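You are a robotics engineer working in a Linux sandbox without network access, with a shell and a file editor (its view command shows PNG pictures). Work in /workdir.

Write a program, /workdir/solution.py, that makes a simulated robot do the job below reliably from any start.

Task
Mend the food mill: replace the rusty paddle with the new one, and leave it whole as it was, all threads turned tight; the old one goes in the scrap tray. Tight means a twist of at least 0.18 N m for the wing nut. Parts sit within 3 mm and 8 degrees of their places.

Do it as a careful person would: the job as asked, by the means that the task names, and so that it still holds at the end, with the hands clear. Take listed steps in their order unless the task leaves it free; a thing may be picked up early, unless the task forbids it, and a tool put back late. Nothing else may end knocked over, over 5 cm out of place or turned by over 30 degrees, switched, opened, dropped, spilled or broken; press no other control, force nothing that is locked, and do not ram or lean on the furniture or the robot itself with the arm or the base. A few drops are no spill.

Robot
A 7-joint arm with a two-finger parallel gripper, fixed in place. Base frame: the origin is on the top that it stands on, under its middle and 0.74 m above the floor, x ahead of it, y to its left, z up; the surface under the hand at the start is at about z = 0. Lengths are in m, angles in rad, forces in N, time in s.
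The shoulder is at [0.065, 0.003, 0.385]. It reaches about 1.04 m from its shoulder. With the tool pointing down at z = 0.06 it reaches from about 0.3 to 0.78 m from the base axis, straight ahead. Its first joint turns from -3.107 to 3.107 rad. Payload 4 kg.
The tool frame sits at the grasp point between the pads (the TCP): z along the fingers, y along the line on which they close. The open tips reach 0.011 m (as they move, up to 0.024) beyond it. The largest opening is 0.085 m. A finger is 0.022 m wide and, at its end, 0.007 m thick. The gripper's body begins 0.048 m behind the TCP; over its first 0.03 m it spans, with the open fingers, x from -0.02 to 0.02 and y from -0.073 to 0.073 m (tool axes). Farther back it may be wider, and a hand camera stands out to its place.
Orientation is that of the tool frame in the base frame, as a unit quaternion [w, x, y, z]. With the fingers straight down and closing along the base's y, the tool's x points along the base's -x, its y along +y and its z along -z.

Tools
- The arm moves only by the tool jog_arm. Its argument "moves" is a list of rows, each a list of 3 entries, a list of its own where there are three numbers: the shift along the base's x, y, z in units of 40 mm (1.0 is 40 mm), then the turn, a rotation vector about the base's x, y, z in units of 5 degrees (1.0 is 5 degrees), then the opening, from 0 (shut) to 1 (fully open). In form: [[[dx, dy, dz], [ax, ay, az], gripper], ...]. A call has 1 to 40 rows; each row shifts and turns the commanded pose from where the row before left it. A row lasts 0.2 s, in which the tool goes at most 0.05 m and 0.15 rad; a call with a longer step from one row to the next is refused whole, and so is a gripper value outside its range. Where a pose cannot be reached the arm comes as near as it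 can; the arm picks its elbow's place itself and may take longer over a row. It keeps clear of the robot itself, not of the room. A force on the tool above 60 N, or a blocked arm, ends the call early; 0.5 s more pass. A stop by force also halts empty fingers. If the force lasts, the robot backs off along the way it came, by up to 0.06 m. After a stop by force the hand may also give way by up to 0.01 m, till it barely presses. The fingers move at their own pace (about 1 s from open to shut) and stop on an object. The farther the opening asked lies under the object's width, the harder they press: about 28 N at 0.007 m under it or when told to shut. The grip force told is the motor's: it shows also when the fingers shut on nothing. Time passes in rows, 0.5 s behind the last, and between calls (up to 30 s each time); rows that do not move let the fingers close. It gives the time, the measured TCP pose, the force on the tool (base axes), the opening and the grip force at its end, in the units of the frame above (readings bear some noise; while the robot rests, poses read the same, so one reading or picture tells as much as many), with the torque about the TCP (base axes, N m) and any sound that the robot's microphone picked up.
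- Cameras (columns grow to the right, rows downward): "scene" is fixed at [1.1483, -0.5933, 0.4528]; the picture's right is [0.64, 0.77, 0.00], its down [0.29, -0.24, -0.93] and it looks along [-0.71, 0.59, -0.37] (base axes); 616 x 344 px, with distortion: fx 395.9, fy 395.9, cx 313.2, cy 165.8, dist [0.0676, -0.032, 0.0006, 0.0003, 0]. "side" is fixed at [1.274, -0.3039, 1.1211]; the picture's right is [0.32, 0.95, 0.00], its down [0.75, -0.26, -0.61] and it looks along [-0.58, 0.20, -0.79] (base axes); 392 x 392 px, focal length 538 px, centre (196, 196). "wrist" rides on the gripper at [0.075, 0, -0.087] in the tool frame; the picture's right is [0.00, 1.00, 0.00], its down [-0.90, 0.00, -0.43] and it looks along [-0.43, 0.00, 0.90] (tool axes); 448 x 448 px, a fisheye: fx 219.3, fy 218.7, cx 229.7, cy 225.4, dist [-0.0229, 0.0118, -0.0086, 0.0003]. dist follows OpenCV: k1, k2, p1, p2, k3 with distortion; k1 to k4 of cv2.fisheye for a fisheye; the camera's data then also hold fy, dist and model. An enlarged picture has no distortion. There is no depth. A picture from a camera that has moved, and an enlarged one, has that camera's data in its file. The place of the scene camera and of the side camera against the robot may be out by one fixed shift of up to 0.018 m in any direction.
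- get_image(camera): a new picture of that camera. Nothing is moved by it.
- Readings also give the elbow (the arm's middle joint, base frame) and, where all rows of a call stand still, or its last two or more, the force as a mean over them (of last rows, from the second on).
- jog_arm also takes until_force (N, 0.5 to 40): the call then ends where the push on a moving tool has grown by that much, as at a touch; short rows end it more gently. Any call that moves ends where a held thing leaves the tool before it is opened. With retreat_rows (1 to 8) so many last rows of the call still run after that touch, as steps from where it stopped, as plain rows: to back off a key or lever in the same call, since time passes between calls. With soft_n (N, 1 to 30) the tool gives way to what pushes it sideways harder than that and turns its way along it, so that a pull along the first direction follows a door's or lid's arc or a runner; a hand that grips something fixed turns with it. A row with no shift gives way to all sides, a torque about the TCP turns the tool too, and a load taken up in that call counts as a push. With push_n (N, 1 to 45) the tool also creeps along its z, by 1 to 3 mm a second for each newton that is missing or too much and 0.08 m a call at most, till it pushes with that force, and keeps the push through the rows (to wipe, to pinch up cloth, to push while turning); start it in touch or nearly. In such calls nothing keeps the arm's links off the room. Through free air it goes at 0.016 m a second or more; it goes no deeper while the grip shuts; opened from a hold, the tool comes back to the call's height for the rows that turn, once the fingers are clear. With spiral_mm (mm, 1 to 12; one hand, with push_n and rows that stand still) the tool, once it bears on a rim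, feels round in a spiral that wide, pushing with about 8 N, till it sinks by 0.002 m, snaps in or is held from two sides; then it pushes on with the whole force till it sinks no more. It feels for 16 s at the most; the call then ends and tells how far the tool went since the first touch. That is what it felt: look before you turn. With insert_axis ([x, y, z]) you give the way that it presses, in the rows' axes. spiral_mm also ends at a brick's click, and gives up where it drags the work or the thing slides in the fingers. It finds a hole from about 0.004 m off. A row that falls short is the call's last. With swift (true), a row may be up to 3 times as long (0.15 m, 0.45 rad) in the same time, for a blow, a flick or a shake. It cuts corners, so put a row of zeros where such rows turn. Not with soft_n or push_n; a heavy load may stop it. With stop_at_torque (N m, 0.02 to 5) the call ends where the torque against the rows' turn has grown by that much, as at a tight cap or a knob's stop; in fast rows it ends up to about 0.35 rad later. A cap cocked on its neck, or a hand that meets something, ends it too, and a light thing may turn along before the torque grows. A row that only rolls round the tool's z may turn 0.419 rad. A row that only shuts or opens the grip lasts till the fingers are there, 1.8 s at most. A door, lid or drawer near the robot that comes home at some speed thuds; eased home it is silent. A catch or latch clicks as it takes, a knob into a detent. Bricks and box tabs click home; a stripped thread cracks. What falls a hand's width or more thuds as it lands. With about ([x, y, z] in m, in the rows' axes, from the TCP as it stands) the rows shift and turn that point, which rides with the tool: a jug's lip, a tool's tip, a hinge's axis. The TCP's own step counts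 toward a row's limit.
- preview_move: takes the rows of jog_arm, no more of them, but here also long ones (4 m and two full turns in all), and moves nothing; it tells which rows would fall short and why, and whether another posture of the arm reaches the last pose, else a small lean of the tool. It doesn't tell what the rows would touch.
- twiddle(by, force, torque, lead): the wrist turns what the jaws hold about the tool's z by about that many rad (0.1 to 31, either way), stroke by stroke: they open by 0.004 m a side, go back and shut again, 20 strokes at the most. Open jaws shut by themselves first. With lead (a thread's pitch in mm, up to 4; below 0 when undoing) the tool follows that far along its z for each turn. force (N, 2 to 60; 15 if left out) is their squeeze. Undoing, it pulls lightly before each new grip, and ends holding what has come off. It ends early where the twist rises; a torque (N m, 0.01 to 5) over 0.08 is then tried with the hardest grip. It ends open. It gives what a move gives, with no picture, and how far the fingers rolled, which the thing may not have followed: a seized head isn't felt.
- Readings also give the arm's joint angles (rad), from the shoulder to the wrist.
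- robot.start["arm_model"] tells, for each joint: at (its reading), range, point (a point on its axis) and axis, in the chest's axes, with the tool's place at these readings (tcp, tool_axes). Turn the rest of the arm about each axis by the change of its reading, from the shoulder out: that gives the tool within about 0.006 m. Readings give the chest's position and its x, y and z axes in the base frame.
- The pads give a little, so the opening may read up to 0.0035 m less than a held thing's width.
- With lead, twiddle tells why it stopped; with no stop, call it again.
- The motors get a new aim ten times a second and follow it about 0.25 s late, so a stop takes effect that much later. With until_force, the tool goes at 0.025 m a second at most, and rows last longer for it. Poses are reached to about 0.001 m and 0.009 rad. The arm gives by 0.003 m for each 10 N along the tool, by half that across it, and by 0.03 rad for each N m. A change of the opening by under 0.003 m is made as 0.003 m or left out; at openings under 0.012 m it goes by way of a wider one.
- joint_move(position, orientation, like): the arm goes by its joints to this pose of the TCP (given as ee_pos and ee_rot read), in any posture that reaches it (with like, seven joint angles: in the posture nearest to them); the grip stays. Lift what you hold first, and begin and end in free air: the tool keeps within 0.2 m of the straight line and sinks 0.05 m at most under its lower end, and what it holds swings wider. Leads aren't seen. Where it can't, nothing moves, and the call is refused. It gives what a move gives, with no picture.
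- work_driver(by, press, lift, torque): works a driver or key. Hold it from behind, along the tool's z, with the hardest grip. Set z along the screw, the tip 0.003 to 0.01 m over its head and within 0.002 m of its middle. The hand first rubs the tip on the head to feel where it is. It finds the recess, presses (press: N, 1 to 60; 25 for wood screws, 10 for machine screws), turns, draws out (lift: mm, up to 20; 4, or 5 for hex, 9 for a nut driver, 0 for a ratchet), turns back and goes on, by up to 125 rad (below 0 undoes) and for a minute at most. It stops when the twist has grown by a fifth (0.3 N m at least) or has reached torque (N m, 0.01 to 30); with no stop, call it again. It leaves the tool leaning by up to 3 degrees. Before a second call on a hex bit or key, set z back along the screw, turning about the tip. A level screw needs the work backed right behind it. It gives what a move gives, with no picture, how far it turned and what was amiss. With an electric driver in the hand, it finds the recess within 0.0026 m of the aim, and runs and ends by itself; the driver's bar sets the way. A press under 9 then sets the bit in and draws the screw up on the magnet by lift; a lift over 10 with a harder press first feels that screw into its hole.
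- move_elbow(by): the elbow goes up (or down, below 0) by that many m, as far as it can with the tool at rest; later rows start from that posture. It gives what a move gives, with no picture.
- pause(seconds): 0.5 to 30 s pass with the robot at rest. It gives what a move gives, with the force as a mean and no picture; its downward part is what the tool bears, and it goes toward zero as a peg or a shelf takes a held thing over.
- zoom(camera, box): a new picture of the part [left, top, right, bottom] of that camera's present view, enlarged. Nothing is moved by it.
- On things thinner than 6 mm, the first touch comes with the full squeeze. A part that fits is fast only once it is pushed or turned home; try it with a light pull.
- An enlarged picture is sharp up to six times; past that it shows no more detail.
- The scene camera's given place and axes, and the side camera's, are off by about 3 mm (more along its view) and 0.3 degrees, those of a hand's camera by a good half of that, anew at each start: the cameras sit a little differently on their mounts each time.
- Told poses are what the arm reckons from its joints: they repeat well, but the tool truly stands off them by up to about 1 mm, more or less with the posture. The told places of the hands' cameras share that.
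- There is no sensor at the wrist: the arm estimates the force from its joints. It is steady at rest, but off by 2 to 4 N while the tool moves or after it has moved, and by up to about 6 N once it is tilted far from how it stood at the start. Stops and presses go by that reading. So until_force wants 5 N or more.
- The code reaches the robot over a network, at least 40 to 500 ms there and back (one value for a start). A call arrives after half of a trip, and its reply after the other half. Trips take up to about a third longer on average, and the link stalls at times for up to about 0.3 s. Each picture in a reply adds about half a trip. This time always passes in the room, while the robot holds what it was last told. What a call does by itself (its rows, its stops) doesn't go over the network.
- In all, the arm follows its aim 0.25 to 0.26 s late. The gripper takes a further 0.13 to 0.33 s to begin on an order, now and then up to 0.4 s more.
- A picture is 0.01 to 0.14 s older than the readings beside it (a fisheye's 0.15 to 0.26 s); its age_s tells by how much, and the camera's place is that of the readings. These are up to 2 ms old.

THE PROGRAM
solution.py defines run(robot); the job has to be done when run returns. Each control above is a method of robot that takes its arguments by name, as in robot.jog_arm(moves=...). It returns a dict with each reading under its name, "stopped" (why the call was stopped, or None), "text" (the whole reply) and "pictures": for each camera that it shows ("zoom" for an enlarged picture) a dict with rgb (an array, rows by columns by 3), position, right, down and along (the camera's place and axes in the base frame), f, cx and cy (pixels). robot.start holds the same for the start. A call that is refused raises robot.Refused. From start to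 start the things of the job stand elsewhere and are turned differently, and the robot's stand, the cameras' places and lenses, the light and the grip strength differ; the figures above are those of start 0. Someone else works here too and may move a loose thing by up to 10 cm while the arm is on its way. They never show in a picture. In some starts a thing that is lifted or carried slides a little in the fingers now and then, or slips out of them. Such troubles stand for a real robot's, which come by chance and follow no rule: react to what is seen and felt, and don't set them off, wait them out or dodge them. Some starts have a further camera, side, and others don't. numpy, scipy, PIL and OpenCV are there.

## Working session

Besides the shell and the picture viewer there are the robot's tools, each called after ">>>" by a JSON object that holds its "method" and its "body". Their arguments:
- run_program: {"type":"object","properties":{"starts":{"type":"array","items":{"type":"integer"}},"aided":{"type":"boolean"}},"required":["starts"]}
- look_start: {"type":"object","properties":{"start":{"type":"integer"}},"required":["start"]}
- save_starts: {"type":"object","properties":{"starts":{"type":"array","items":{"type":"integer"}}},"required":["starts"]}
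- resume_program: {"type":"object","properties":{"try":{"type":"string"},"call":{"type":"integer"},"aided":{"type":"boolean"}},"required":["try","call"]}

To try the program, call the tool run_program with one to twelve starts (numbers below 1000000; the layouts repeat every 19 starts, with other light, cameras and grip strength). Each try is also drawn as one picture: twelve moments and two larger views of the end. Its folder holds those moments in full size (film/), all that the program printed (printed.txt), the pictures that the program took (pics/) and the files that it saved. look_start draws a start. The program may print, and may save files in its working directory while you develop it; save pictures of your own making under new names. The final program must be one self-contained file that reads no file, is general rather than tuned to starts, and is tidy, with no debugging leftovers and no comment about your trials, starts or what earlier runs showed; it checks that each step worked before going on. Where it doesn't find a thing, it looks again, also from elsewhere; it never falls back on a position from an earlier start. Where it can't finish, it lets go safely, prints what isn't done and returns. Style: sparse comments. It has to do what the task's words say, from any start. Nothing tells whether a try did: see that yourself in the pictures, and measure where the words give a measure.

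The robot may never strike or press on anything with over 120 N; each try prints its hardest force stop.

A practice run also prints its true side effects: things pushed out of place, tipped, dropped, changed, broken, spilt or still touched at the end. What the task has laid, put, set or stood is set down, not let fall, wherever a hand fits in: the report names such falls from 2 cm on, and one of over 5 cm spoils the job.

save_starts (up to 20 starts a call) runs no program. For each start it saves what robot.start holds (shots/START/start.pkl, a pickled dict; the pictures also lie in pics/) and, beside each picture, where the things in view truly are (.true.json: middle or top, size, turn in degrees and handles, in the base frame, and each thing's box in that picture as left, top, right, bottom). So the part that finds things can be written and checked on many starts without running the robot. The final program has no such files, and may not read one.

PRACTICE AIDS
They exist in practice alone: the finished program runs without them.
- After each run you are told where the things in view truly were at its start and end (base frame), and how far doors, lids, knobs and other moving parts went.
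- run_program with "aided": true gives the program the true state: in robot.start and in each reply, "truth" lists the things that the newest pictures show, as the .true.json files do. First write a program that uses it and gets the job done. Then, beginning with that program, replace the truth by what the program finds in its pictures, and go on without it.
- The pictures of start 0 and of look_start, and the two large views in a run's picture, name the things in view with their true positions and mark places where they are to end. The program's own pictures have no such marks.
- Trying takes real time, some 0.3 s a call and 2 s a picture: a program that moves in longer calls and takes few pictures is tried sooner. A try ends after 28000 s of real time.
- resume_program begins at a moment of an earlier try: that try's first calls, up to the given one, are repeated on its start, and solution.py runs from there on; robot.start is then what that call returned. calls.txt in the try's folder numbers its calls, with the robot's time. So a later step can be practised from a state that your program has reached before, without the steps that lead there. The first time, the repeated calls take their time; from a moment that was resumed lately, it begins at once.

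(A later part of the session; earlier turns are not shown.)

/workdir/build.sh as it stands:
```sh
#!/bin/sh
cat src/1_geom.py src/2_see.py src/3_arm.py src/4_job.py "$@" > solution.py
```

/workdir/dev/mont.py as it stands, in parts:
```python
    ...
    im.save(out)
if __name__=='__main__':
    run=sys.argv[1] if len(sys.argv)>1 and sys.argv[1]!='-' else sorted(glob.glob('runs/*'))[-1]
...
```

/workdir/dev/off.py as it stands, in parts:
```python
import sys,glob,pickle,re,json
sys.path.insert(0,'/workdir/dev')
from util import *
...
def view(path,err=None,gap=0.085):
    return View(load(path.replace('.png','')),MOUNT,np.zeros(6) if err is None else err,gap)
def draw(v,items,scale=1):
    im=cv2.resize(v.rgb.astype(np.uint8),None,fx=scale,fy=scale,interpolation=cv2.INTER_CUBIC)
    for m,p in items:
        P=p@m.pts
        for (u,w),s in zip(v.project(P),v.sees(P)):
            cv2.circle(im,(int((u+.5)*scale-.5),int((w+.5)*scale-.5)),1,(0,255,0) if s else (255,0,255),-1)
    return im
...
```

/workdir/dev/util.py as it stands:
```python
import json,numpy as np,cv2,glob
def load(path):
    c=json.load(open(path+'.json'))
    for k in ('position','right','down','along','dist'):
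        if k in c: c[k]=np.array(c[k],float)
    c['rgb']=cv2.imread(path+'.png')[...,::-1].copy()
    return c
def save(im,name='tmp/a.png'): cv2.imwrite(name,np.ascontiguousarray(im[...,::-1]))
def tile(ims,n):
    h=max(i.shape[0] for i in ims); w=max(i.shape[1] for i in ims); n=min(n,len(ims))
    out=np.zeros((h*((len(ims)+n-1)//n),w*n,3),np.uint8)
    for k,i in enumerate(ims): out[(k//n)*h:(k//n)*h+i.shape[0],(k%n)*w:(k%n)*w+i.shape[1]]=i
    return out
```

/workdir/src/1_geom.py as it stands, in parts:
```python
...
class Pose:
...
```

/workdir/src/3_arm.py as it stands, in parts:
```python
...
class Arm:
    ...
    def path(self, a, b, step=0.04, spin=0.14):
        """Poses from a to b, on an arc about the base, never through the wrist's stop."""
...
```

>>> {"method": "run_program", "body": {"starts": [0,13,14]}}

```text
start 0: the program ran to its end; ended at 937 s after 565 calls; force stops 0; side effects: none; picture: runs/016_start0/film.png
truly, at the start (base frame, m): new paddle middle [0.462, 0.11, 0.042], turned -90.0 degrees; red bridge middle [0.537, -0.099, 0.103], turned 135.0 degrees; mill crank middle [0.545, -0.07, 0.135], turned 75.0 degrees; wing nut middle [0.607, -0.168, 0.118], turned 135.0 degrees; wing nut middle [0.468, -0.03, 0.118], turned 135.0 degrees; rusty paddle middle [0.537, -0.099, 0.086], turned 75.0 degrees; scrap top [0.66, -0.236, 0.004], turned -37.0 degrees
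truly, at the end (base frame, m): new paddle middle [0.537, -0.099, 0.086], turned 75.0 degrees; red bridge middle [0.538, -0.099, 0.103], turned 135.0 degrees; mill crank middle [0.626, 0.124, 0.024], turned 150.0 degrees; wing nut middle [0.374, 0.217, 0.01], turned -179.0 degrees; wing nut middle [0.468, -0.03, 0.118], turned -117.0 degrees; rusty paddle middle [0.659, -0.236, 0.046], turned 75.0 degrees; scrap top [0.66, -0.236, 0.004], turned -37.0 degrees; scrap tray middle [0.66, -0.236, 0.011], turned -37.0 degrees; leaflet middle [0.361, -0.335, 0.133], turned 127.0 degrees
Stopped: the first wing nut does not get tight. Not done: the first wing nut tight, the second wing nut tight, the crank on.
The hand could not withdraw: it slipped out of the fingers.

start 13: the program ran to its end; ended at 887 s after 462 calls; force stops 0; side effects: none; picture: runs/016_start13/film.png
truly, at the start (base frame, m): new paddle middle [0.038, 0.823, 0.042], turned 167.0 degrees; red bridge middle [0.16, 0.6, 0.103], turned 90.0 degrees; mill crank middle [0.185, 0.615, 0.135], turned 30.0 degrees; wing nut middle [0.16, 0.502, 0.118], turned 90.0 degrees; wing nut middle [0.16, 0.698, 0.118], turned 90.0 degrees; rusty paddle middle [0.16, 0.6, 0.086], turned 30.0 degrees; scrap top [0.195, 0.41, 0.004], turned -133.0 degrees; leaflet middle [-0.129, 0.49, 0.133], turned 102.0 degrees; scrap tray middle [0.195, 0.41, 0.011], turned -133.0 degrees
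truly, at the end (base frame, m): new paddle middle [0.16, 0.6, 0.086], turned 30.0 degrees; red bridge middle [0.16, 0.599, 0.103], turned 90.0 degrees; mill crank middle [0.381, 0.481, 0.024], turned -90.0 degrees; wing nut middle [0.319, 0.256, 0.01], turned 30.0 degrees; wing nut middle [0.16, 0.698, 0.118], turned 174.0 degrees; rusty paddle middle [0.19, 0.411, 0.046], turned 31.0 degrees; scrap top [0.195, 0.41, 0.004], turned -133.0 degrees; leaflet middle [-0.129, 0.49, 0.133], turned 102.0 degrees; scrap tray middle [0.195, 0.41, 0.011], turned -133.0 degrees
Stopped: the hand fell short of its goal. Not done: the first wing nut tight, the second wing nut tight, the crank on.

start 14: the program ran to its end; ended at 758 s after 465 calls; force stops 0; side effects: none; picture: runs/016_start14/film.png
truly, at the start (base frame, m): new paddle middle [0.403, 0.159, 0.042], turned -35.0 degrees; red bridge middle [0.537, -0.099, 0.103], turned 135.0 degrees; mill crank middle [0.545, -0.07, 0.135], turned 75.0 degrees; wing nut middle [0.607, -0.168, 0.118], turned 135.0 degrees; wing nut middle [0.468, -0.03, 0.118], turned 135.0 degrees; rusty paddle middle [0.537, -0.099, 0.086], turned 75.0 degrees; scrap top [0.636, -0.194, 0.004], turned -180.0 degrees; scrap tray middle [0.636, -0.194, 0.011], turned -180.0 degrees
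truly, at the end (base frame, m): new paddle middle [0.537, -0.098, 0.086], turned 75.0 degrees; red bridge middle [0.537, -0.099, 0.103], turned 135.0 degrees; mill crank middle [0.585, 0.134, 0.024], turned 179.0 degrees; wing nut middle [0.673, 0.073, 0.01], turned 150.0 degrees; wing nut middle [0.468, -0.03, 0.118], turned -89.0 degrees; rusty paddle middle [0.653, -0.216, 0.046], turned 74.0 degrees; scrap top [0.636, -0.194, 0.004], turned -180.0 degrees; scrap tray middle [0.636, -0.194, 0.011], turned -180.0 degrees; leaflet middle [0.375, -0.4, 0.133], turned 131.0 degrees
Stopped: the hand fell short of its goal. Not done: the second wing nut tight, the crank on.
The hand could not withdraw: the hand fell short of its goal.
```

```bash
cd /workdir
L=runs/016_start0/log.txt; wc -l $L; grep -n "bring" $L; sed -n 1,95p $L | cut -c1-170
```

```text
516 runs/016_start0/log.txt
22:[  29   54.6] > bring crank
42:[  47   81.0] > bring first wing nut
124:[ 149  253.0] > bring second wing nut
218:[ 265  462.3] > bring bridge
240:[ 283  493.6] > bring rusty paddle
263:[ 304  523.9] > bring new paddle
285:[ 324  560.8] > bring bridge
306:[ 341  589.7] > bring first wing nut
510:[ 564  936.0] ! bring Failed the first wing nut does not get tight
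[   2    8.7]     joint_move {'position': [0.5199290278688717, -0.0081801809134799, 0.42], 'orientation': [np.float64(0.0), np.float64(0.9999614274456832), np.float64(-0.
[   7   13.4]   match MILL 0.78 (536.5,-96.4,-3.1 y135.0 t0.0) pic 2
[   9   18.0]   match MILL 0.82 (539.4,-99.8,-3.1 y135.0 t0.0) pic 3
[  11   22.4]   match MILL 0.74 (536.5,-96.5,-3.2 y134.9 t0.1) pic 4
[  13   26.9]   match MILL 0.82 (535.0,-100.8,-3.4 y135.0 t0.1) pic 5
[  13   26.9]   cal True [ 1.94  0.3  -3.34 -0.03  0.08  0.01] (537.0,-99.0,0.0 y135.0 t0.0)
[  20   39.1]   match TRAY 0.55 (662.3,-228.5,0.0 y-37.0 t0.2) pic 6
[  20   39.1]   match TRAY 0.77 (658.8,-235.2,0.0 y-37.0 t0.1) pic 7
[  20   39.1]   match TRAY 0.91 (658.2,-236.9,-0.0 y-36.8 t0.0) pic 8
[  20   39.1] > hunt new paddle
[  20   39.1]   match TRAY 0.55 (662.3,-228.5,0.0 y-37.0 t0.2) pic 6
[  20   39.1]   match TRAY 0.77 (658.8,-235.2,0.0 y-37.0 t0.1) pic 7
[  20   39.1]   match TRAY 0.91 (658.2,-236.9,-0.0 y-36.8 t0.0) pic 8
[  22   45.7]   match PADDLE 0.95 (461.4,110.0,0.1 y-89.5 t0.1) pic 9
[  23   45.7]   match PADDLE 0.93 (461.3,109.9,0.1 y-89.6 t0.1) pic 10
[  23   45.7] > study first wing nut
[  25   49.8]   match NUT 0.93 (467.4,-29.9,108.1 y135.0 t0.1) pic 11
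[  25   49.8] > study second wing nut
[  27   52.5]   match NUT 0.93 (606.0,-168.5,108.1 y135.0 t0.0) pic 12
[  27   52.5] > study crank
[  29   54.6]   match CRANK 0.71 (535.5,-99.2,112.0 y75.0 t7.3) pic 13
[  29   54.6] > bring crank
[  29   54.6] > take crank
[  31   57.8]   match CRANK 0.81 (536.8,-98.3,112.2 y75.0 t0.9) pic 14
[  32   59.6]   settled [ 0.75  0.28 -1.12] [ 0.07 -0.09  0.02] at (543.0,-75.1,162.2 y-105.0 t0.0) roll -96
[  33   61.4]     jog_arm {'until_force': 9} n 6 [543.9 -73.9 136.6] F [-0.1  0.2  0.9] T 0.24 gap 53.3 |  | 
[  35   63.5]   settled [ 0.15  0.08 -0.42] [ 0.07 -0.09  0.02] at (543.0,-75.1,138.2 y-105.0 t0.0) roll -96
[  37   64.4]   match CRANK 0.78 (536.8,-97.9,112.3 y75.0 t0.4) pic 15
[  38   66.6]   grip 0 gap 23.9 F [1.  0.9 0.7] T 0.03 j [-0.04  0.76  0.18  1.7  -0.19  0.7  -1.51]
[  38   66.6] > lift 
[  40   69.3]   match CRANK 0.71 (536.0,-99.4,150.2 y75.6 t4.2) pic 16
[  40   69.3]   hold [25.48  0.4  23.47] rot [  6.8   0.5 179.3] gap 23.9
[  40   69.3] > set_down crank
[  41   73.6] > seat 
[  42   73.6]   match CRANK 0.67 (648.0,110.1,28.9 y150.0 t2.7) pic 17
[  42   73.6]   hold [24.05  0.27 23.25] rot [  2.7   0.4 179.5] gap 23.9
[  43   75.4]   settled [ 0.33  0.09 -0.67] [-0.05  0.26 -0.12] at (629.0,121.0,34.0 y-30.5 t1.7) roll -43
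[  44   77.1]     jog_arm {'until_force': 6} n 8 [629.7 121.2  27.9] F [-0.1  0.6  0. ] T -0.04 gap 23.9 | stopped in row 5: the force on the tool changed by as much as w
[  44   77.1] > release 
[  45   78.8]   grip 53 gap 53.3 F [0.3 0.7 0.2] T -0.11 j [ 0.13  1.12 -0.13  1.28  0.13  0.77 -0.81]
[  47   81.0]   match CRANK 0.76 (649.3,109.2,0.5 y149.5 t0.2) pic 18
[  47   81.0] > bring first wing nut
[  47   81.0] > take first wing nut
[  49   84.6]   match NUT 0.78 (467.4,-30.0,108.3 y134.6 t0.1) pic 19
[  50   86.5]   settled [0.15 0.27 0.53] [-0.18 -0.42  0.33] at (467.4,-30.0,157.8 y-45.4 t0.0) roll -41
[  51   88.3]     jog_arm {'until_force': 9} n 6 [467.3 -29.9 134.5] F [-0.6  0.4  0.9] T 0.0 gap 45.9 |  | 
[  52   89.5]   settled [-0.05  0.17  0.93] [-0.18 -0.42  0.33] at (467.4,-30.0,133.8 y-45.4 t0.0) roll -41
[  53   89.5]   match NUT 0.63 (467.5,-29.8,108.3 y135.0 t0.1) pic 20
[  54   91.8]   grip 0 gap 16.7 F [0.7 2.  0.8] T -0.02 j [-0.12  0.65 -0.07  1.99  0.09  0.5  -0.8 ]
[  54   91.8] > unscrew first wing nut
[  55   94.1] > regrip first wing nut
[  56   96.1]   grip 46 gap 46.5 F [0.7 0.2 1.1] T 0.0 j [-0.69  0.92 -0.97  1.96  1.03  0.86  0.65]
[  58  100.5]   settled [0.22 0.23 0.7 ] [-0.33 -0.15  0.06] at (467.4,-29.9,133.5 y-94.2 t0.0) roll -90
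[  59  100.5]   match NUT 0.72 (467.5,-29.9,108.9 y63.2 t0.2) pic 21
[  60  102.7]   grip 0 gap 15.5 F [ 3.3 -0.8  0.5] T -0.12 j [ 0.06  0.66  0.18  1.99 -0.22  0.51 -1.36]
[  61  105.7] > regrip first wing nut
[  62  107.4]   grip 46 gap 45.6 F [ 1.   0.8 -0.3] T -0.07 j [-0.66  0.9  -0.92  1.95  0.99  0.83  0.69]
[  64  111.5]   settled [ 0.22 -0.57  0.9 ] [-0.34 -0.31  0.38] at (467.4,-29.9,133.5 y-94.2 t0.0) roll -90
[  65  111.5]   match NUT 0.70 (467.6,-29.9,109.3 y63.2 t0.3) pic 22
[  66  113.7]   grip 0 gap 15.5 F [ 3.9 -0.8 -0.7] T -0.25 j [ 0.1   0.66  0.24  1.99 -0.29  0.52 -1.29]
[  67  116.6] > regrip first wing nut
[  68  118.4]   grip 46 gap 45.9 F [ 0.  -1.3  1. ] T -0.09 j [-0.64  0.87 -0.87  1.96  0.95  0.79  0.71]
[  70  122.7]   settled [ 0.02 -0.27  0.7 ] [-0.49  0.02  0.22] at (467.4,-29.9,133.5 y-94.2 t0.0) roll -90
[  71  122.7]   match NUT 0.68 (467.5,-30.0,110.0 y62.9 t0.2) pic 23
[  72  124.9]   grip 0 gap 16.1 F [ 3.8  0.4 -0.5] T -0.15 j [ 0.11  0.66  0.25  1.99 -0.29  0.52 -1.29]
[  73  127.8] > regrip first wing nut
[  74  129.4]   grip 46 gap 45.9 F [ 0.5 -0.2  0. ] T -0.05 j [-0.64  0.87 -0.87  1.96  0.95  0.79  0.71]
[  76  133.6]   settled [-0.28 -0.27  0.5 ] [-0.09 -0.24  0.3 ] at (467.4,-29.9,133.5 y-94.2 t0.0) roll -90
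[  77  133.6]   match NUT 0.70 (467.4,-29.9,110.3 y62.9 t0.2) pic 24
[  78  135.8]   grip 0 gap 16.1 F [ 5.   0.3 -0.6] T -0.13 j [ 0.1   0.66  0.24  1.99 -0.3   0.52 -1.28]
[  79  138.7] > regrip first wing nut
[  80  140.4]   grip 46 gap 45.9 F [ 1.5 -0.8  0.5] T 0.0 j [-0.64  0.87 -0.87  1.96  0.95  0.79  0.72]
[  82  144.5]   settled [0.02 0.23 0.5 ] [-0.33 -0.15  0.22] at (467.4,-29.9,133.5 y-94.2 t0.0) roll -90
[  83  144.5]   match NUT 0.67 (467.4,-29.9,110.9 y63.2 t0.3) pic 25
[  84  146.8]   grip 0 gap 16.4 F [ 4.1 -1.2 -0.5] T -0.1 j [ 0.1   0.66  0.25  1.99 -0.3   0.52 -1.28]
[  85  149.8] > regrip first wing nut
[  86  151.7]   grip 46 gap 46.5 F [1.8 0.6 0.7] T -0.1 j [-0.64  0.87 -0.87  1.96  0.95  0.79  0.72]
[  88  155.8]   settled [ 0.02 -0.17  0.51] [-0.17 -0.32  0.3 ] at (467.4,-29.9,133.9 y-94.2 t0.0) roll -90
[  89  155.8]   match NUT 0.69 (467.4,-29.9,111.4 y63.2 t0.2) pic 26
[  90  157.8]   grip 0 gap 16.4 F [ 4.3 -0.4  0.7] T -0.13 j [ 0.1   0.66  0.25  1.99 -0.3   0.52 -1.28]
[  91  160.7] > regrip first wing nut
[  92  162.4]   grip 46 gap 46.5 F [ 2.1 -0.9 -1.5] T -0.14 j [-0.64  0.87 -0.87  1.96  0.95  0.79  0.71]
[  95  167.4]   settled [ 0.02  0.23 -0.25] [-0.33 -0.15  0.22] at (467.4,-29.9,134.4 y-94.2 t0.0) roll -90
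[  97  168.2]   match NUT 0.72 (467.5,-29.9,111.9 y63.2 t0.2) pic 27
[  98  170.3]   grip 0 gap 16.4 F [ 2.1 -0.1 -0.1] T -0.09 j [ 0.1   0.66  0.25  1.99 -0.3   0.53 -1.28]
[  99  173.1] > regrip first wing nut
[ 100  174.8]   grip 46 gap 46.5 F [-0.7  0.  -2. ] T -0.18 j [-0.64  0.87 -0.87  1.96  0.94  0.8   0.72]
[ 102  179.0]   settled [ 0.02 -0.07  0.5 ] [-0.24  0.09  0.22] at (467.4,-29.9,134.9 y-94.2 t0.0) roll -90
[ 103  179.0]   match NUT 0.73 (467.5,-29.9,112.3 y63.2 t0.2) pic 28
[ 104  181.1]   grip 0 gap 16.4 F [ 3.3 -1.5 -0.2] T 0.03 j [ 0.11  0.66  0.25  1.99 -0.3   0.53 -1.29]
[ 107  186.0] > regrip first wing nut
[ 108  187.7]   grip 46 gap 46.5 F [1.2 0.6 0. ] T -0.21 j [-0.64  0.87 -0.86  1.96  0.94  0.79  0.72]
[ 110  191.8]   settled [ 0.62 -0.17  0.27] [-0.25 -0.07  0.05] at (467.4,-29.9,135.3 y-94.2 t0.0) roll -90
[ 111  191.8]   match NUT 0.70 (467.5,-30.0,112.7 y63.1 t0.2) pic 29
[ 112  193.9]   grip 0 gap 16.4 F [ 4.6 -0.5  0.8] T -0.07 j [ 0.11  0.66  0.25  1.99 -0.3   0.53 -1.29]
```

```bash
cd /workdir; L=runs/016_start0/log.txt; sed -n '105,125p;218,345p' $L | grep -v "> lift\|> seat\|> release\|> take\|> regrip" | cut -c1-165
```

```text
[ 128  219.5]   grip 0 gap 16.4 F [ 2.8  0.  -0.1] T -0.14 j [ 0.11  0.65  0.25  1.99 -0.29  0.52 -1.29]
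[ 132  225.9]   grip 46 gap 45.9 F [-0.6 -0.6  2.8] T -0.09 j [-0.65  0.87 -0.89  1.96  0.96  0.8   0.7 ]
[ 134  230.0]   settled [-0.48 -0.27  0.8 ] [-0.25 -0.23  0.22] at (467.4,-29.9,137.1 y-94.2 t0.0) roll -90
[ 135  230.0]   match NUT 0.69 (467.3,-29.9,114.5 y63.1 t0.4) pic 32
[ 136  232.2]   grip 0 gap 16.4 F [ 3.6 -3.2 -0.2] T -0.04 j [ 0.12  0.65  0.27  1.99 -0.32  0.53 -1.26]
[ 140  238.8]   match NUT 0.76 (466.9,-30.2,153.9 y-119.9 t0.1) pic 33
[ 140  238.8]   hold [-0.59 -0.41 24.01] rot [   0.7   -0.2 -154.1] gap 16.1
[ 140  238.8] > set_down first wing nut
[ 142  244.2]     move_elbow {'by': 0.3} n 0 [541.2 216.6  54.8] F [-0.2 -0.6  0.4] T -0.11 gap 16.1 |  | 
[ 144  245.1]   match NUT 0.76 (540.6,216.4,30.8 y-177.1 t0.1) pic 34
[ 144  245.1]   hold [-0.79  0.05 23.45] rot [   1.    -0.3 -156.8] gap 16.1
[ 145  246.8]   settled [ 0.27 -0.22  0.05] [-0.22 -0.01 -0.04] at (541.4,217.2,33.5 y23.2 t0.8) roll -1
[ 146  249.1]     jog_arm {'until_force': 6} n 9 [542.3 217.5  24.4] F [ 1.3 -0.4  0.1] T 0.02 gap 16.1 | stopped in row 8: the force on the tool changed by as much 
[ 147  250.7]   grip 46 gap 46.5 F [ 1.4 -1.  -0.2] T -0.04 j [ 0.3   1.05 -0.22  1.56  0.36  0.56 -0.3 ]
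[ 149  253.0]   match NUT 0.90 (540.7,216.7,0.1 y-179.7 t0.0) pic 35
[ 149  253.0] > bring second wing nut
[ 265  462.3] > bring bridge
[ 267  466.6]   match BRIDGE 0.67 (537.2,-98.8,98.0 y135.0 t0.7) pic 53
[ 268  468.4]   settled [-0.08 -0.1   0.25] [ 0.13  0.32 -0.02] at (537.2,-98.8,147.5 y-45.0 t0.0) roll -33
[ 269  470.2]     jog_arm {'until_force': 9} n 6 [536.8 -98.8 124. ] F [-0.9  0.   0.8] T 0.12 gap 57.7 |  | 
[ 270  471.5]   settled [-0.38 -0.1   0.55] [ 0.13  0.32 -0.02] at (537.2,-98.8,123.5 y-45.0 t0.0) roll -33
[ 271  471.5]   match BRIDGE 0.69 (536.8,-98.9,97.9 y135.0 t0.6) pic 54
[ 272  473.6]   grip 0 gap 27.9 F [-0.6 -0.3  0.2] T 0.09 j [-0.38  0.81 -0.26  1.7   0.3   0.68 -0.83]
[ 274  476.2]   match BRIDGE 0.65 (537.2,-99.2,133.9 y134.9 t0.6) pic 55
[ 274  476.2]   hold [ 0.66 -0.04 26.04] rot [  -0.6    1.  -179.9] gap 27.9
[ 274  476.2] > set_down bridge
[ 276  481.5]   match BRIDGE 0.76 (419.5,312.9,30.5 y179.9 t0.5) pic 56
[ 276  481.5]   hold [ 0.05 -0.23 25.67] rot [  1.3  -0.9 179.9] gap 27.9
[ 277  483.3]   settled [-1.   -0.03  0.13] [-0.13  0.22 -0.48] at (421.3,313.0,35.7 y-0.1 t1.0) roll -41
[ 278  485.7]     jog_arm {'until_force': 6} n 9 [421.1 313.2  25.9] F [-1.1 -0.1  0.4] T 0.01 gap 27.9 | stopped in row 9: the force on the tool changed by as much 
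[ 279  487.3]   grip 57 gap 57.7 F [-1.3  1.  -0.3] T 0.03 j [ 0.52  1.02 -0.31  1.71  0.54  0.53 -1.18]
[ 281  489.6]   match BRIDGE 0.85 (422.0,313.7,0.1 y179.4 t0.1) pic 57
[ 281  489.6] > study rusty paddle
[ 283  493.6]   match PADDLE 0.68 (536.6,-99.1,43.7 y75.2 t0.1) pic 58
[ 283  493.6] > bring rusty paddle
[ 285  497.1]     move_elbow {'by': 0.3} n 0 [536.3 -98.9 184.2] F [0.9 0.2 0.6] T -0.11 gap 45.3 |  | 
[ 287  497.9]   match PADDLE 0.62 (536.6,-99.3,43.7 y75.2 t0.2) pic 59
[ 288  499.8]   settled [-0.17 -0.79 -0.88] [ 0.21 -0.14  0.31] at (536.6,-99.3,148.7 y-14.8 t0.0) roll -3
[ 289  501.6]     jog_arm {'until_force': 9} n 6 [536.2 -99.3 123.9] F [ 1.  -0.9  0.4] T -0.04 gap 45.3 |  | 
[ 290  502.8]   settled [-0.07  0.01 -0.28] [ 0.2  -0.26  0.31] at (536.6,-99.3,124.7 y-14.8 t0.0) roll -3
[ 291  502.8]   match PADDLE 0.59 (536.6,-99.5,43.7 y75.3 t0.1) pic 60
[ 292  505.1]   grip 0 gap 16.1 F [ 0.9 -0.9  0.5] T -0.04 j [-0.4   0.81 -0.29  1.7   0.34  0.68 -0.33]
[ 294  507.7]   match PADDLE 0.65 (536.5,-100.2,79.7 y75.4 t0.4) pic 61
[ 294  507.7]   hold [ 0.17  0.58 80.39] rot [ -0.1  -0.8 -89.9] gap 16.1
[ 294  507.7] > scrap rusty paddle
[ 296  511.2]   match TRAY 0.62 (660.5,-238.5,0.1 y-36.8 t0.1) pic 62
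[ 298  513.2]   match TRAY 0.95 (660.5,-238.3,0.2 y-36.9 t0.2) pic 63
[ 299  513.2]   match PADDLE 0.77 (661.3,-239.6,38.9 y75.0 t1.1) pic 64
[ 299  513.2]   hold [ 0.82  0.88 80.16] rot [ -1.1  -0.3 -89.3] gap 16.1
[ 300  515.2]   settled [-0.   -0.65  0.03] [-0.01 -0.08  0.44] at (658.0,-237.1,114.2 y-14.3 t1.0) roll 7
[ 301  519.8]     jog_arm {'until_force': 6} n 19 [ 658.9 -237.9   84.5] F [ 0.7 -1.4  0.9] T -0.1 gap 16.1 | stopped in row 19: the force on the tool changed by as 
[ 302  521.4]   grip 45 gap 45.3 F [ 0.2 -1.1  1.1] T -0.22 j [-0.51  1.16 -0.3   1.    0.3   1.03 -0.02]
[ 304  523.9]   match TRAY 0.94 (658.1,-236.7,0.2 y-36.9 t0.3) pic 65
[ 304  523.9] > bring new paddle
[ 306  531.2]     move_elbow {'by': 0.3} n 0 [460.4 110.  141.4] F [0.7 0.  0.5] T -0.2 gap 45.3 |  | 
[ 308  532.1]   match PADDLE 0.85 (461.3,110.6,-0.1 y-89.6 t0.3) pic 66
[ 309  533.9]   settled [ 0.2  -0.95 -0.13] [ 0.46  0.23 -0.2 ] at (461.3,110.6,104.9 y105.4 t0.0) roll 90
[ 310  535.8]     jog_arm {'until_force': 9} n 6 [461.4 111.   80.4] F [-0.5  0.5  0.5] T 0.1 gap 45.3 |  | 
[ 311  537.0]   settled [ 0.2   0.15 -0.13] [ 0.55  0.16 -0.2 ] at (461.3,110.6,80.9 y105.4 t0.0) roll 90
[ 312  537.0]   match PADDLE 0.77 (461.4,110.3,-0.3 y-89.6 t0.2) pic 67
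[ 313  539.2]   grip 0 gap 15.5 F [-0.5  0.3  0.5] T 0.1 j [ 0.13  0.8  -0.18  1.96  0.32  0.4   1.28]
[ 315  541.9]   match PADDLE 0.78 (461.4,110.1,35.8 y-89.7 t0.1) pic 68
[ 315  541.9]   hold [-1.180e+00  6.000e-02  8.095e+01] rot [   0.8   -0.4 -165.1] gap 15.5
[ 315  541.9] > fit new paddle
[ 317  551.1]     move_elbow {'by': 0.3} n 0 [536.5 -99.9 155. ] F [-0.8 -1.1 -1.7] T -0.15 gap 15.5 |  | 
[ 319  552.0]   match PADDLE 0.75 (535.6,-98.8,74.2 y75.5 t0.1) pic 69
[ 319  552.0]   hold [-2.07  0.79 80.57] rot [ 1.000e+00 -1.000e-01 -1.651e+02] gap 15.5
[ 320  553.6]   settled [ 0.24 -0.22 -0.39] [-0.02 -0.08 -0.24] at (537.5,-100.3,144.6 y-89.9 t0.7) roll -78
[ 321  557.0]     jog_arm {'until_force': 6} n 13 [ 537.2 -100.1  124.7] F [-0.1  0.4  1.5] T -0.02 gap 15.5 | stopped in row 13: the force on the tool changed by as
[ 322  558.6]   grip 45 gap 45.3 F [0.3 0.3 1.2] T -0.02 j [-0.04  0.79  0.26  1.72 -0.28  0.67 -1.13]
[ 324  560.8]   match PADDLE 0.80 (536.3,-99.3,44.2 y75.0 t0.2) pic 70
[ 324  560.8] > bring bridge
[ 326  565.3]   match BRIDGE 0.87 (422.0,314.1,0.2 y179.4 t0.1) pic 71
[ 327  567.1]   settled [ 0.47  0.25 -0.36] [-0.23 -0.23  0.1 ] at (422.0,314.1,49.7 y-0.6 t0.0) roll -42
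[ 328  569.0]     jog_arm {'until_force': 9} n 6 [422.3 313.8  25.3] F [-0.4  0.   0.9] T 0.17 gap 57.3 |  | 
[ 329  570.2]   settled [ 0.17 -0.25 -0.16] [-0.23 -0.23  0.1 ] at (422.0,314.1,25.7 y-0.6 t0.0) roll -42
[ 330  570.2]   match BRIDGE 0.88 (421.6,313.9,0.3 y179.4 t0.2) pic 72
[ 331  572.4]   grip 0 gap 27.9 F [-0.4  0.6  0.4] T 0.11 j [ 0.69  0.98 -0.04  1.74  0.09  0.43 -0.8 ]
[ 333  575.0]   match BRIDGE 0.77 (421.7,314.6,36.6 y179.5 t0.3) pic 73
[ 333  575.0]   hold [-0.68 -0.36 25.31] rot [-1.000e-01  5.000e-01 -1.799e+02] gap 27.9
[ 333  575.0] > fit bridge
[ 335  579.6]   match BRIDGE 0.70 (536.3,-99.4,142.3 y135.1 t0.4) pic 74
[ 335  579.6]   hold [-8.400e-01  2.000e-02  2.566e+01] rot [  0.5  -0.5 179.9] gap 27.9
[ 336  581.2]   settled [ 0.31  0.09 -0.15] [-0.36 -0.18  0.28] at (537.5,-99.8,158.7 y-45.1 t0.5) roll -33
[ 337  582.5]   settled [ 0.21  0.19 -0.35] [-0.36 -0.18  0.28] at (537.5,-99.8,144.7 y-45.1 t0.5) roll -33
[ 338  585.9]     jog_arm {'until_force': 6} n 14 [538.3 -99.3 123.5] F [ 1.2 -0.5  3.2] T -0.03 gap 27.9 | stopped in row 14: the force on the tool changed by as mu
[ 339  587.5]   grip 57 gap 57.7 F [ 1.6 -0.1  2.1] T -0.06 j [-0.15  0.78  0.08  1.7  -0.08  0.66 -0.51]
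[ 341  589.7]   match BRIDGE 0.63 (537.1,-98.7,98.0 y135.2 t2.3) pic 75
[ 341  589.7] > bring first wing nut
[ 343  593.6]   match NUT 0.84 (540.5,216.6,0.3 y-179.7 t0.0) pic 76
[ 345  596.2]   settled [0.   0.52 0.64] [-0.12  0.46 -0.2 ] at (540.5,216.6,49.8 y0.3 t0.0) roll -24
[ 346  598.2]     jog_arm {'until_force': 9} n 6 [540.2 217.   25.7] F [-1.5  0.2 -0.6] T -0.1 gap 45.6 |  | 
[ 347  599.5]   settled [-0.6  -0.08  0.14] [-0.12  0.46 -0.2 ] at (540.5,216.6,25.8 y0.3 t0.0) roll -24
[ 348  599.5]   match NUT 0.71 (540.6,216.9,0.3 y-179.7 t0.0) pic 77
[ 349  601.7]   grip 0 gap 16.7 F [-0.1 -0.1 -1.1] T -0.1 j [ 0.39  1.03 -0.05  1.54  0.08  0.57 -0.48]
[ 351  604.3]   match NUT 0.59 (540.8,216.5,36.0 y-179.7 t0.2) pic 78
[ 351  604.3]   hold [ 0.94  0.17 25.63] rot [  0.7  -0.4 179.8] gap 16.7
[ 351  604.3] > screw first wing nut
[ 353  612.1]     move_elbow {'by': 0.3} n 0 [467.5 -30.3 155.5] F [0.9 0.2 1.2] T 0.02 gap 16.7 |  | 
[ 355  612.9]   match NUT 0.82 (466.0,-28.8,129.8 y-44.5 t0.3) pic 79
[ 355  612.9]   hold [ 2.620e+00 -1.000e-02  2.557e+01] rot [  1.3  -0.3 179.8] gap 16.7
[ 356  614.5]   settled [-0.03 -0.04  0.19] [ 0.23 -0.06  0.2 ] at (468.9,-31.6,144.6 y135.6 t0.8) roll 140
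[ 357  616.1]     jog_arm {'until_force': 6} n 6 [469.4 -31.4 141.1] F [1.  0.6 1.1] T -0.01 gap 15.2 | stopped in row 5: the force on the tool changed by as much as
[ 358  617.5]     jog_arm {'until_force': 9} n 4 [469.4 -31.4 141.1] F [1.1 0.7 1.4] T 0.0 gap 15.2 | stopped in row 4: the force on the tool changed by as much as w
[ 360  618.8]   match NUT 0.63 (467.5,-30.7,117.4 y-44.0 t0.9) pic 80
[ 360  618.8]   hold [ 2.3e+00 -1.0e-02  2.8e+01] rot [ -0.   -0.6 179.8] gap 15.2
[ 363  622.1]   settled [-0.21 -0.14 -0.2 ] [0.19 0.18 0.06] at (468.9,-31.7,147.0 y135.6 t0.4) roll 140
[ 364  623.7]     jog_arm {'until_force': 6} n 6 [469.6 -31.7 141.9] F [ 0.4 -0.1 -0.3] T 0.11 gap 15.2 | stopped in row 5: the force on the tool changed by as much 
[ 366  633.4]   grip 46 gap 45.9 F [-0.4 -0.6  0.5] T -0.02 j [ 0.57  0.86  1.    1.99 -0.97  0.88 -1.71]
[ 368  637.5]   settled [-0.38 -0.17 -0.1 ] [-0.05  0.22 -0.05] at (467.4,-29.9,136.5 y25.6 t0.0) roll 30
[ 369  637.5]   match NUT 0.82 (467.5,-30.0,113.6 y-175.6 t0.1) pic 81
[ 370  639.6]   grip 0 gap 16.4 F [ 1.4 -2.3  0.3] T 0.05 j [-0.23  0.67 -0.21  1.97  0.26  0.53  0.27]
[ 371  642.4]     jog_arm {'stop_at_torque': 0.55} n 11 [468.3 -28.6 136.5] F [ 3.5  3.1 -0.1] T 0.01 gap 16.4 |  | 
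[ 372  644.5]   grip 46 gap 46.5 F [-0.3 -1.1 -0.6] T 0.0 j [ 0.17  0.66  0.35  2.   -0.42  0.55 -1.17]
[ 374  649.1]     move_elbow {'by': 0.3} n 0 [467.3 -30.2 136.6] F [ 1.4 -0.1  0.3] T -0.13 gap 46.5 |  | 
[ 375  650.4]   settled [-0.18 -0.47 -0.26] [-0.01 -0.16 -0.  ] at (467.4,-29.9,135.6 y85.7 t0.0) roll 90
[ 376  650.4]   match NUT 0.90 (467.8,-29.9,113.1 y-115.5 t0.3) pic 82
[ 377  652.6]   grip 0 gap 16.4 F [ 3.9 -0.4 -0.2] T -0.1 j [-0.3   0.68 -0.31  1.97  0.37  0.55  1.23]
[ 378  656.5]     jog_arm {'stop_at_torque': 0.55} n 16 [468.2 -29.9 135.8] F [ 1.9 -4.1  1.1] T 0.01 gap 16.4 |  | 
[ 379  658.1]   grip 46 gap 46.5 F [-0.2 -2.   1.3] T 0.01 j [ 0.3   0.7   0.54  2.   -0.62  0.61 -0.98]
[ 383  664.0]   settled [0.02 0.53 0.18] [ 0.32 -0.17  0.05] at (467.4,-29.9,135.1 y85.8 t0.0) roll 90
[ 385  664.8]   match NUT 0.89 (467.8,-29.9,112.5 y-115.7 t0.2) pic 83
```

```bash
cd /workdir; L=runs/016_start0/log.txt; sed -n '372,430p' $L | grep -v "> regrip\|settled" | cut -c1-215; tail -8 $L | cut -c1-200; tail -12 runs/016_start13/log.txt | cut -c1-200;  tail -22 runs/016_start14/log.txt | cut -c1-200
```

```text
[ 412  717.4]   grip 0 gap 16.4 F [ 2.1  0.2 -1.5] T -0.13 j [-0.35  0.7  -0.39  1.97  0.47  0.56  1.14]
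[ 413  721.6]     jog_arm {'stop_at_torque': 0.55} n 16 [468.3 -29.6 133.7] F [ 3.5  1.7 -1.3] T -0.13 gap 16.4 |  | 
[ 414  723.3]   grip 46 gap 46.5 F [ 0.4 -0.6 -0.5] T -0.14 j [ 0.24  0.69  0.46  2.   -0.53  0.57 -1.06]
[ 417  727.5]   match NUT 0.88 (467.7,-29.8,109.8 y-116.0 t0.2) pic 88
[ 418  729.7]   grip 0 gap 16.4 F [ 2.9 -1.   0.3] T -0.04 j [-0.35  0.7  -0.39  1.97  0.48  0.56  1.14]
[ 419  733.6]     jog_arm {'stop_at_torque': 0.55} n 16 [468.2 -29.5 133.6] F [3.5 2.6 0.2] T -0.13 gap 16.1 |  | 
[ 420  735.5]   grip 46 gap 46.5 F [ 1.1 -0.1  0.2] T -0.15 j [ 0.24  0.69  0.45  2.   -0.53  0.57 -1.06]
[ 422  739.8]     move_elbow {'by': 0.3} n 0 [467.6 -30.3 133.6] F [0.2 0.5 0.2] T -0.08 gap 46.5 |  | 
[ 424  741.1]   match NUT 0.87 (467.9,-29.9,109.5 y-115.9 t0.5) pic 89
[ 425  743.3]   grip 0 gap 16.1 F [ 3.3 -0.4  1.6] T -0.01 j [-0.29  0.69 -0.3   1.97  0.37  0.54  1.23]
[ 426  750.3]     jog_arm {'stop_at_torque': 0.55} n 32 [468.2 -29.7 133.7] F [ 5.  -1.2  1.7] T -0.04 gap 16.1 |  | 
[ 427  752.0]   grip 46 gap 45.9 F [ 0.1 -1.3  0.8] T -0.11 j [ 0.29  0.7   0.52  2.   -0.61  0.59 -0.99]
[ 430  756.3]   match NUT 0.88 (467.8,-29.8,109.0 y-116.0 t0.2) pic 90
[ 431  758.5]   grip 0 gap 16.1 F [ 3.7 -0.8  0.5] T -0.05 j [-0.33  0.7  -0.37  1.97  0.46  0.55  1.14]
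[ 432  766.0]     jog_arm {'stop_at_torque': 0.55} n 32 [468.4 -30.2 133.9] F [5.2 0.2 3.7] T -0.15 gap 15.5 |  | 
[ 433  768.2]   grip 46 gap 45.9 F [1.8 0.4 1.9] T -0.2 j [ 0.24  0.69  0.46  2.   -0.54  0.58 -1.06]
[ 435  772.4]     move_elbow {'by': 0.3} n 0 [467.5 -29.6 133.3] F [ 0.2  0.8 -0.1] T -0.05 gap 45.9 |  | 
[ 437  773.7]   match NUT 0.84 (467.9,-30.0,108.7 y-115.6 t0.6) pic 91
[ 438  775.9]   grip 0 gap 16.1 F [ 1.8 -0.1  0.2] T -0.03 j [-0.27  0.68 -0.28  1.97  0.35  0.53  1.24]
[ 439  783.4]     jog_arm {'stop_at_torque': 0.55} n 32 [468.3 -29.8 135.6] F [2.8 2.2 3.3] T 0.03 gap 15.5 |  | 
[ 440  785.5]   grip 46 gap 46.5 F [ 0.   1.5 -0.2] T -0.2 j [ 0.31  0.7   0.56  2.   -0.64  0.61 -0.96]
[ 443  789.6]   match NUT 0.86 (467.9,-30.0,108.4 y-67.8 t0.5) pic 92
[ 444  791.9]   grip 0 gap 16.1 F [ 1.6  0.  -0.1] T 0.06 j [-0.34  0.7  -0.38  1.97  0.48  0.56  1.13]
[ 445  794.5]     jog_arm {'stop_at_torque': 0.55} n 32 [468.2 -30.1 133.9] F [ 0.4  0.5 -0.7] T 0.3 gap 16.1 | stopped in row 5: the torque grew by the amount asked; the commanded pose is now the measu | 
[ 446  797.1]     jog_arm {'stop_at_torque': 0.55} n 28 [468.3 -30.  134. ] F [ 0.7 -0.7  0.3] T 0.24 gap 16.7 | stopped in row 5: the torque grew by the amount asked; the commanded pose is now the measu | 
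[ 447  798.1]     jog_arm {'stop_at_torque': 0.55} n 25 [468.3 -30.  134.2] F [ 0.9  0.2 -0.4] T -0.01 gap 16.1 | stopped in row 2: the torque grew by the amount asked; the commanded pose is now the measu | 
[ 448  799.2]     jog_arm {'stop_at_torque': 0.55} n 24 [468.2 -30.  134.2] F [ 1.2 -1.2  1.9] T -0.02 gap 16.1 | stopped in row 3: the torque grew by the amount asked; the commanded pose is now the measu | 
[ 449  800.2]     jog_arm {'stop_at_torque': 0.55} n 24 [468.2 -29.9 134.3] F [-0.2 -0.7 -0.3] T -0.08 gap 16.1 | stopped in row 2: the torque grew by the amount asked; the commanded pose is now the measu | 
[ 450  801.9]   grip 46 gap 45.9 F [-0.3 -0.7 -0.4] T -0.16 j [-0.19  0.66 -0.16  1.98  0.2   0.51  0.52]
[ 452  807.0]     move_elbow {'by': 0.3} n 0 [468.5 -30.1 134.8] F [ 0.1 -0.6  0. ] T 0.01 gap 45.9 |  | 
[ 454  808.3]   match NUT 0.91 (467.4,-29.7,108.2 y63.6 t0.3) pic 93
[ 455  810.7]   grip 0 gap 16.4 F [ 2.1 -2.4 -0.1] T 0.14 j [-0.6   0.84 -0.8   1.96  0.9   0.75  3.02]
[ 456  811.5]     jog_arm {'stop_at_torque': 0.55} n 1 [467.9 -30.1 133.3] F [ 3.8 -2.5 -1.4] T 0.44 gap 16.4 |  | 
[ 457  813.2]   grip 46 gap 46.5 F [ 0.5  0.2 -1. ] T -0.09 j [-0.61  0.84 -0.81  1.96  0.92  0.76  2.95]
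[ 458  816.4]     jog_arm {} n 9 [466.6 -30.2 133.1] F [-0.9 -0.7 -0.3] T -0.04 gap 46.5 |  | out of reach, approached as far as the arm can: row 2 (row 2: joint 7 at its end (1 is at the shoulder); short by 0.0 m a
[ 459  817.4]     move_elbow {'by': 0.3} n 0 [466.8 -30.2 133.2] F [-0.4 -1.3 -1.7] T 0.01 gap 46.5 |  | 
[ 463  820.4]   match NUT 0.81 (467.1,-29.6,108.4 y-116.4 t0.4) pic 94
[ 464  822.6]   grip 0 gap 17.0 F [ 2.8 -0.9 -1.3] T -0.03 j [-0.75  1.75 -1.93  1.96  1.61  1.97  3.06]
[ 465  823.5]     jog_arm {'stop_at_torque': 0.55} n 1 [467.8 -30.4 133.3] F [ 0.7 -0.4 -0.1] T -0.06 gap 16.7 |  | 
[ 466  825.1]   grip 46 gap 45.9 F [-0.3 -0.2 -0.3] T -0.12 j [-0.76  1.73 -1.91  1.95  1.6   1.94  3.02]
[ 467  826.3]     jog_arm {} n 9 [465.5 -29.4 134.3] F [ 0.2  0.1 -0.2] T -0.11 gap 45.9 |  | out of reach, approached as far as the arm can: row 1 (row 1: joint 6, 7 at its end (1 is at the shoulder); short by 0.00
[ 468  827.5]     move_elbow {'by': 0.3} n 0 [465.6 -29.8 134.5] F [ 1.   0.  -0.8] T -0.14 gap 45.9 |  | 
[ 470  829.7]     jog_arm {} n 1 [466.3 -30.6 132.6] F [ 0.7 -0.5  0.3] T 0.06 gap 45.9 |  | out of reach, approached as far as the arm can: row 1 (row 1: joint 6, 7 at its end (1 is at the shoulder); short by 0.003
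[ 474  834.0]     jog_arm {} n 1 [465.5 -30.7 131.8] F [-0.7  0.7  0.3] T 0.01 gap 45.9 |  | out of reach, approached as far as the arm can: row 1 (row 1: joint 6, 7 at its end (1 is at the shoulder); short by 0.004
[ 564  936.0] ! screw Failed the first wing nut does not get tight
[ 564  936.0] ! bring Failed the first wing nut does not get tight
[ 564  936.0] > withdraw 
[ 564  936.0] > set_down first wing nut
[ 565  937.1]     jog_arm {} n 27 [468.9 -25.  162.4] F [ 0.2 -0.5 -0.6] T -0.21 gap 0.0 | stopped in row 3: the held thing left the tool; the commanded pose is now the measured one | out of reach, ap
[ 565  937.1] ! set_down Lost it slipped out of the fingers
[ 565  937.1] ! withdraw Lost it slipped out of the fingers
[ 565  937.1] end; cpu 21
[ 456  879.8]   settled [0.11 0.2  0.6 ] [ 0.25 -0.23 -0.  ] at (160.0,697.1,133.5 y-84.4 t0.0) roll -166
[ 457  879.8]   match NUT 0.69 (159.8,697.2,109.0 y172.8 t0.7) pic 92
[ 458  882.1]   grip 0 gap 35.5 F [-1.8 -0.4  1.1] T 0.08 j [ 1.21  1.5  -1.57  0.55  1.54  1.62  3.05]
[ 458  882.1] ! regrip Lost the first wing nut is off its stud
[ 458  882.1] ! screw Lost the first wing nut is off its stud
[ 460  883.6]   match NUT 0.66 (159.7,697.6,108.8 y173.4 t0.2) pic 93
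[ 460  883.6] > take first wing nut
[ 461  885.5]     jog_arm {} n 14 [160.8 696.  164.1] F [-1.2 -0.6  0. ] T 0.04 gap 46.1 |  | out of reach, approached as far as the arm can: row 3 (row 3: joint 7 at its end (1 is at the shoulder); s
[ 461  885.5] ! take Failed the hand fell short of its goal
[ 461  885.5] ! bring Failed the hand fell short of its goal
[ 461  885.5] > withdraw 
[ 462  887.2] end; cpu 19
[ 447  736.8]     jog_arm {'stop_at_torque': 0.55} n 31 [467.5 -29.4 133.7] F [-0.5  3.6  0.4] T 0.13 gap 15.9 | stopped in row 3: the torque grew by the amount asked; the commanded pose is now the me
[ 448  737.8]     jog_arm {'stop_at_torque': 0.55} n 30 [467.6 -29.3 133.9] F [-1.2  0.1  0.5] T 0.2 gap 15.9 | stopped in row 3: the torque grew by the amount asked; the commanded pose is now the mea
[ 449  738.8]     jog_arm {'stop_at_torque': 0.55} n 29 [467.6 -29.7 133.9] F [-1.9  1.7 -2.5] T 0.25 gap 15.9 | stopped in row 3: the torque grew by the amount asked; the commanded pose is now the me
[ 450  739.8]     jog_arm {'stop_at_torque': 0.55} n 29 [467.6 -29.7 134. ] F [1.5 2.  0. ] T 0.42 gap 15.9 | stopped in row 3: the torque grew by the amount asked; the commanded pose is now the measu
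[ 450  739.8] > regrip first wing nut
[ 451  741.5]   grip 46 gap 46.0 F [1.3 2.  0. ] T 0.33 j [-0.26  0.68 -0.28  1.98  0.36  0.53  0.85]
[ 453  746.4]     move_elbow {'by': 0.3} n 0 [467.9 -29.8 133.7] F [-1.3  3.3 -0.2] T 0.11 gap 46.0 |  | 
[ 455  748.3]   settled [0.05 0.09 0.4 ] [-0.06  0.1   0.  ] at (466.9,-29.1,133.5 y-118.9 t0.0) roll -115
[ 457  749.1]   match NUT 0.86 (467.4,-29.7,108.1 y91.8 t0.3) pic 96
[ 458  751.0]   grip 0 gap 16.8 F [ 1.8 -0.1 -2. ] T 0.61 j [-0.79  1.62 -1.78  1.96  1.54  1.79  3.06]
[ 459  751.8]     jog_arm {'stop_at_torque': 0.55} n 1 [467.9 -29.6 134. ] F [ 1.9 -0.7  0.8] T 1.09 gap 17.6 |  | 
[ 460  753.8]   grip 46 gap 46.0 F [-1.3  2.3  0.8] T 0.11 j [-0.8   1.59 -1.74  1.96  1.52  1.74  3.02]
[ 462  754.5]   match NUT 0.88 (467.6,-29.9,108.4 y-89.1 t0.2) pic 97
[ 463  756.3] > bring second wing nut
[ 463  756.3] > take second wing nut
[ 464  757.1]     jog_arm {} n 17 [477.5 -25.1 192.2] F [-1.1  2.9 -1. ] T 0.19 gap 46.0 |  | out of reach, approached as far as the arm can: row 1 (row 1: joint 6, 7 at its end (1 is at the shoulder)
[ 464  757.1] ! take Failed the hand fell short of its goal
[ 464  757.1] ! bring Failed the hand fell short of its goal
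[ 464  757.1] > withdraw 
[ 465  758.4]     jog_arm {} n 3 [475.8 -23.7 287.6] F [-1.3  2.7 -2. ] T 0.2 gap 46.0 |  | out of reach, approached as far as the arm can: row 3 (row 3: joint 6, 7 at its end (1 is at the shoulder); 
[ 465  758.4] ! withdraw Failed the hand fell short of its goal
[ 465  758.4] end; cpu 20
```

```bash
cd /workdir; cat > dev/fits.py <<'E'
# usage: fits.py RUNDIR pic pic ...   -> tmp/a.png with the fitted models drawn
import sys; sys.path.insert(0,'/workdir/dev')
from off import *
def pics(d): return [f for f in sorted(glob.glob(d+'/pics/*.png'),key=lambda f:int(f.split('/')[-1].split('_')[0])) if not f.split('/')[-1].startswith('000')]
def getview(d,n):
    F=[f for f in pickle.load(open(d+'/fits.pkl','rb')) if f[0]==n]
    v=view(wristpics(d)[n-1],None,F[0][7] if F else 0.085)
    if F: v.pose=Pose(F[0][5],F[0][6])
    return v,F
def wristpics(d): return [f for f in pics(d) if 'wrist' in f or 'zoom' in f]
if __name__=='__main__':
    d=sys.argv[1]; ims=[]
    for a in sys.argv[2:]:
        n=int(a.rstrip('r')); v,F=getview(d,n)
        im=draw(v,[] if a.endswith('r') else [(globals()[f[1]],Pose(f[3],f[4])) for f in F[-1:] if f[1]],448/v.rgb.shape[1])
        cv2.putText(im,a+(' %.2f'%F[-1][2] if F else ''),(4,14),0,.5,(255,0,255)); ims.append(im)
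    save(tile(ims,3))
E
ls runs/016_start0/pics | wc -l; ls runs/016_start0/pics | tail -4; python dev/fits.py runs/016_start0 13 16 17 78 79 80 68 69 74
```

```text
214
604_zoom.json
604_zoom.png
617_zoom.json
617_zoom.png
```

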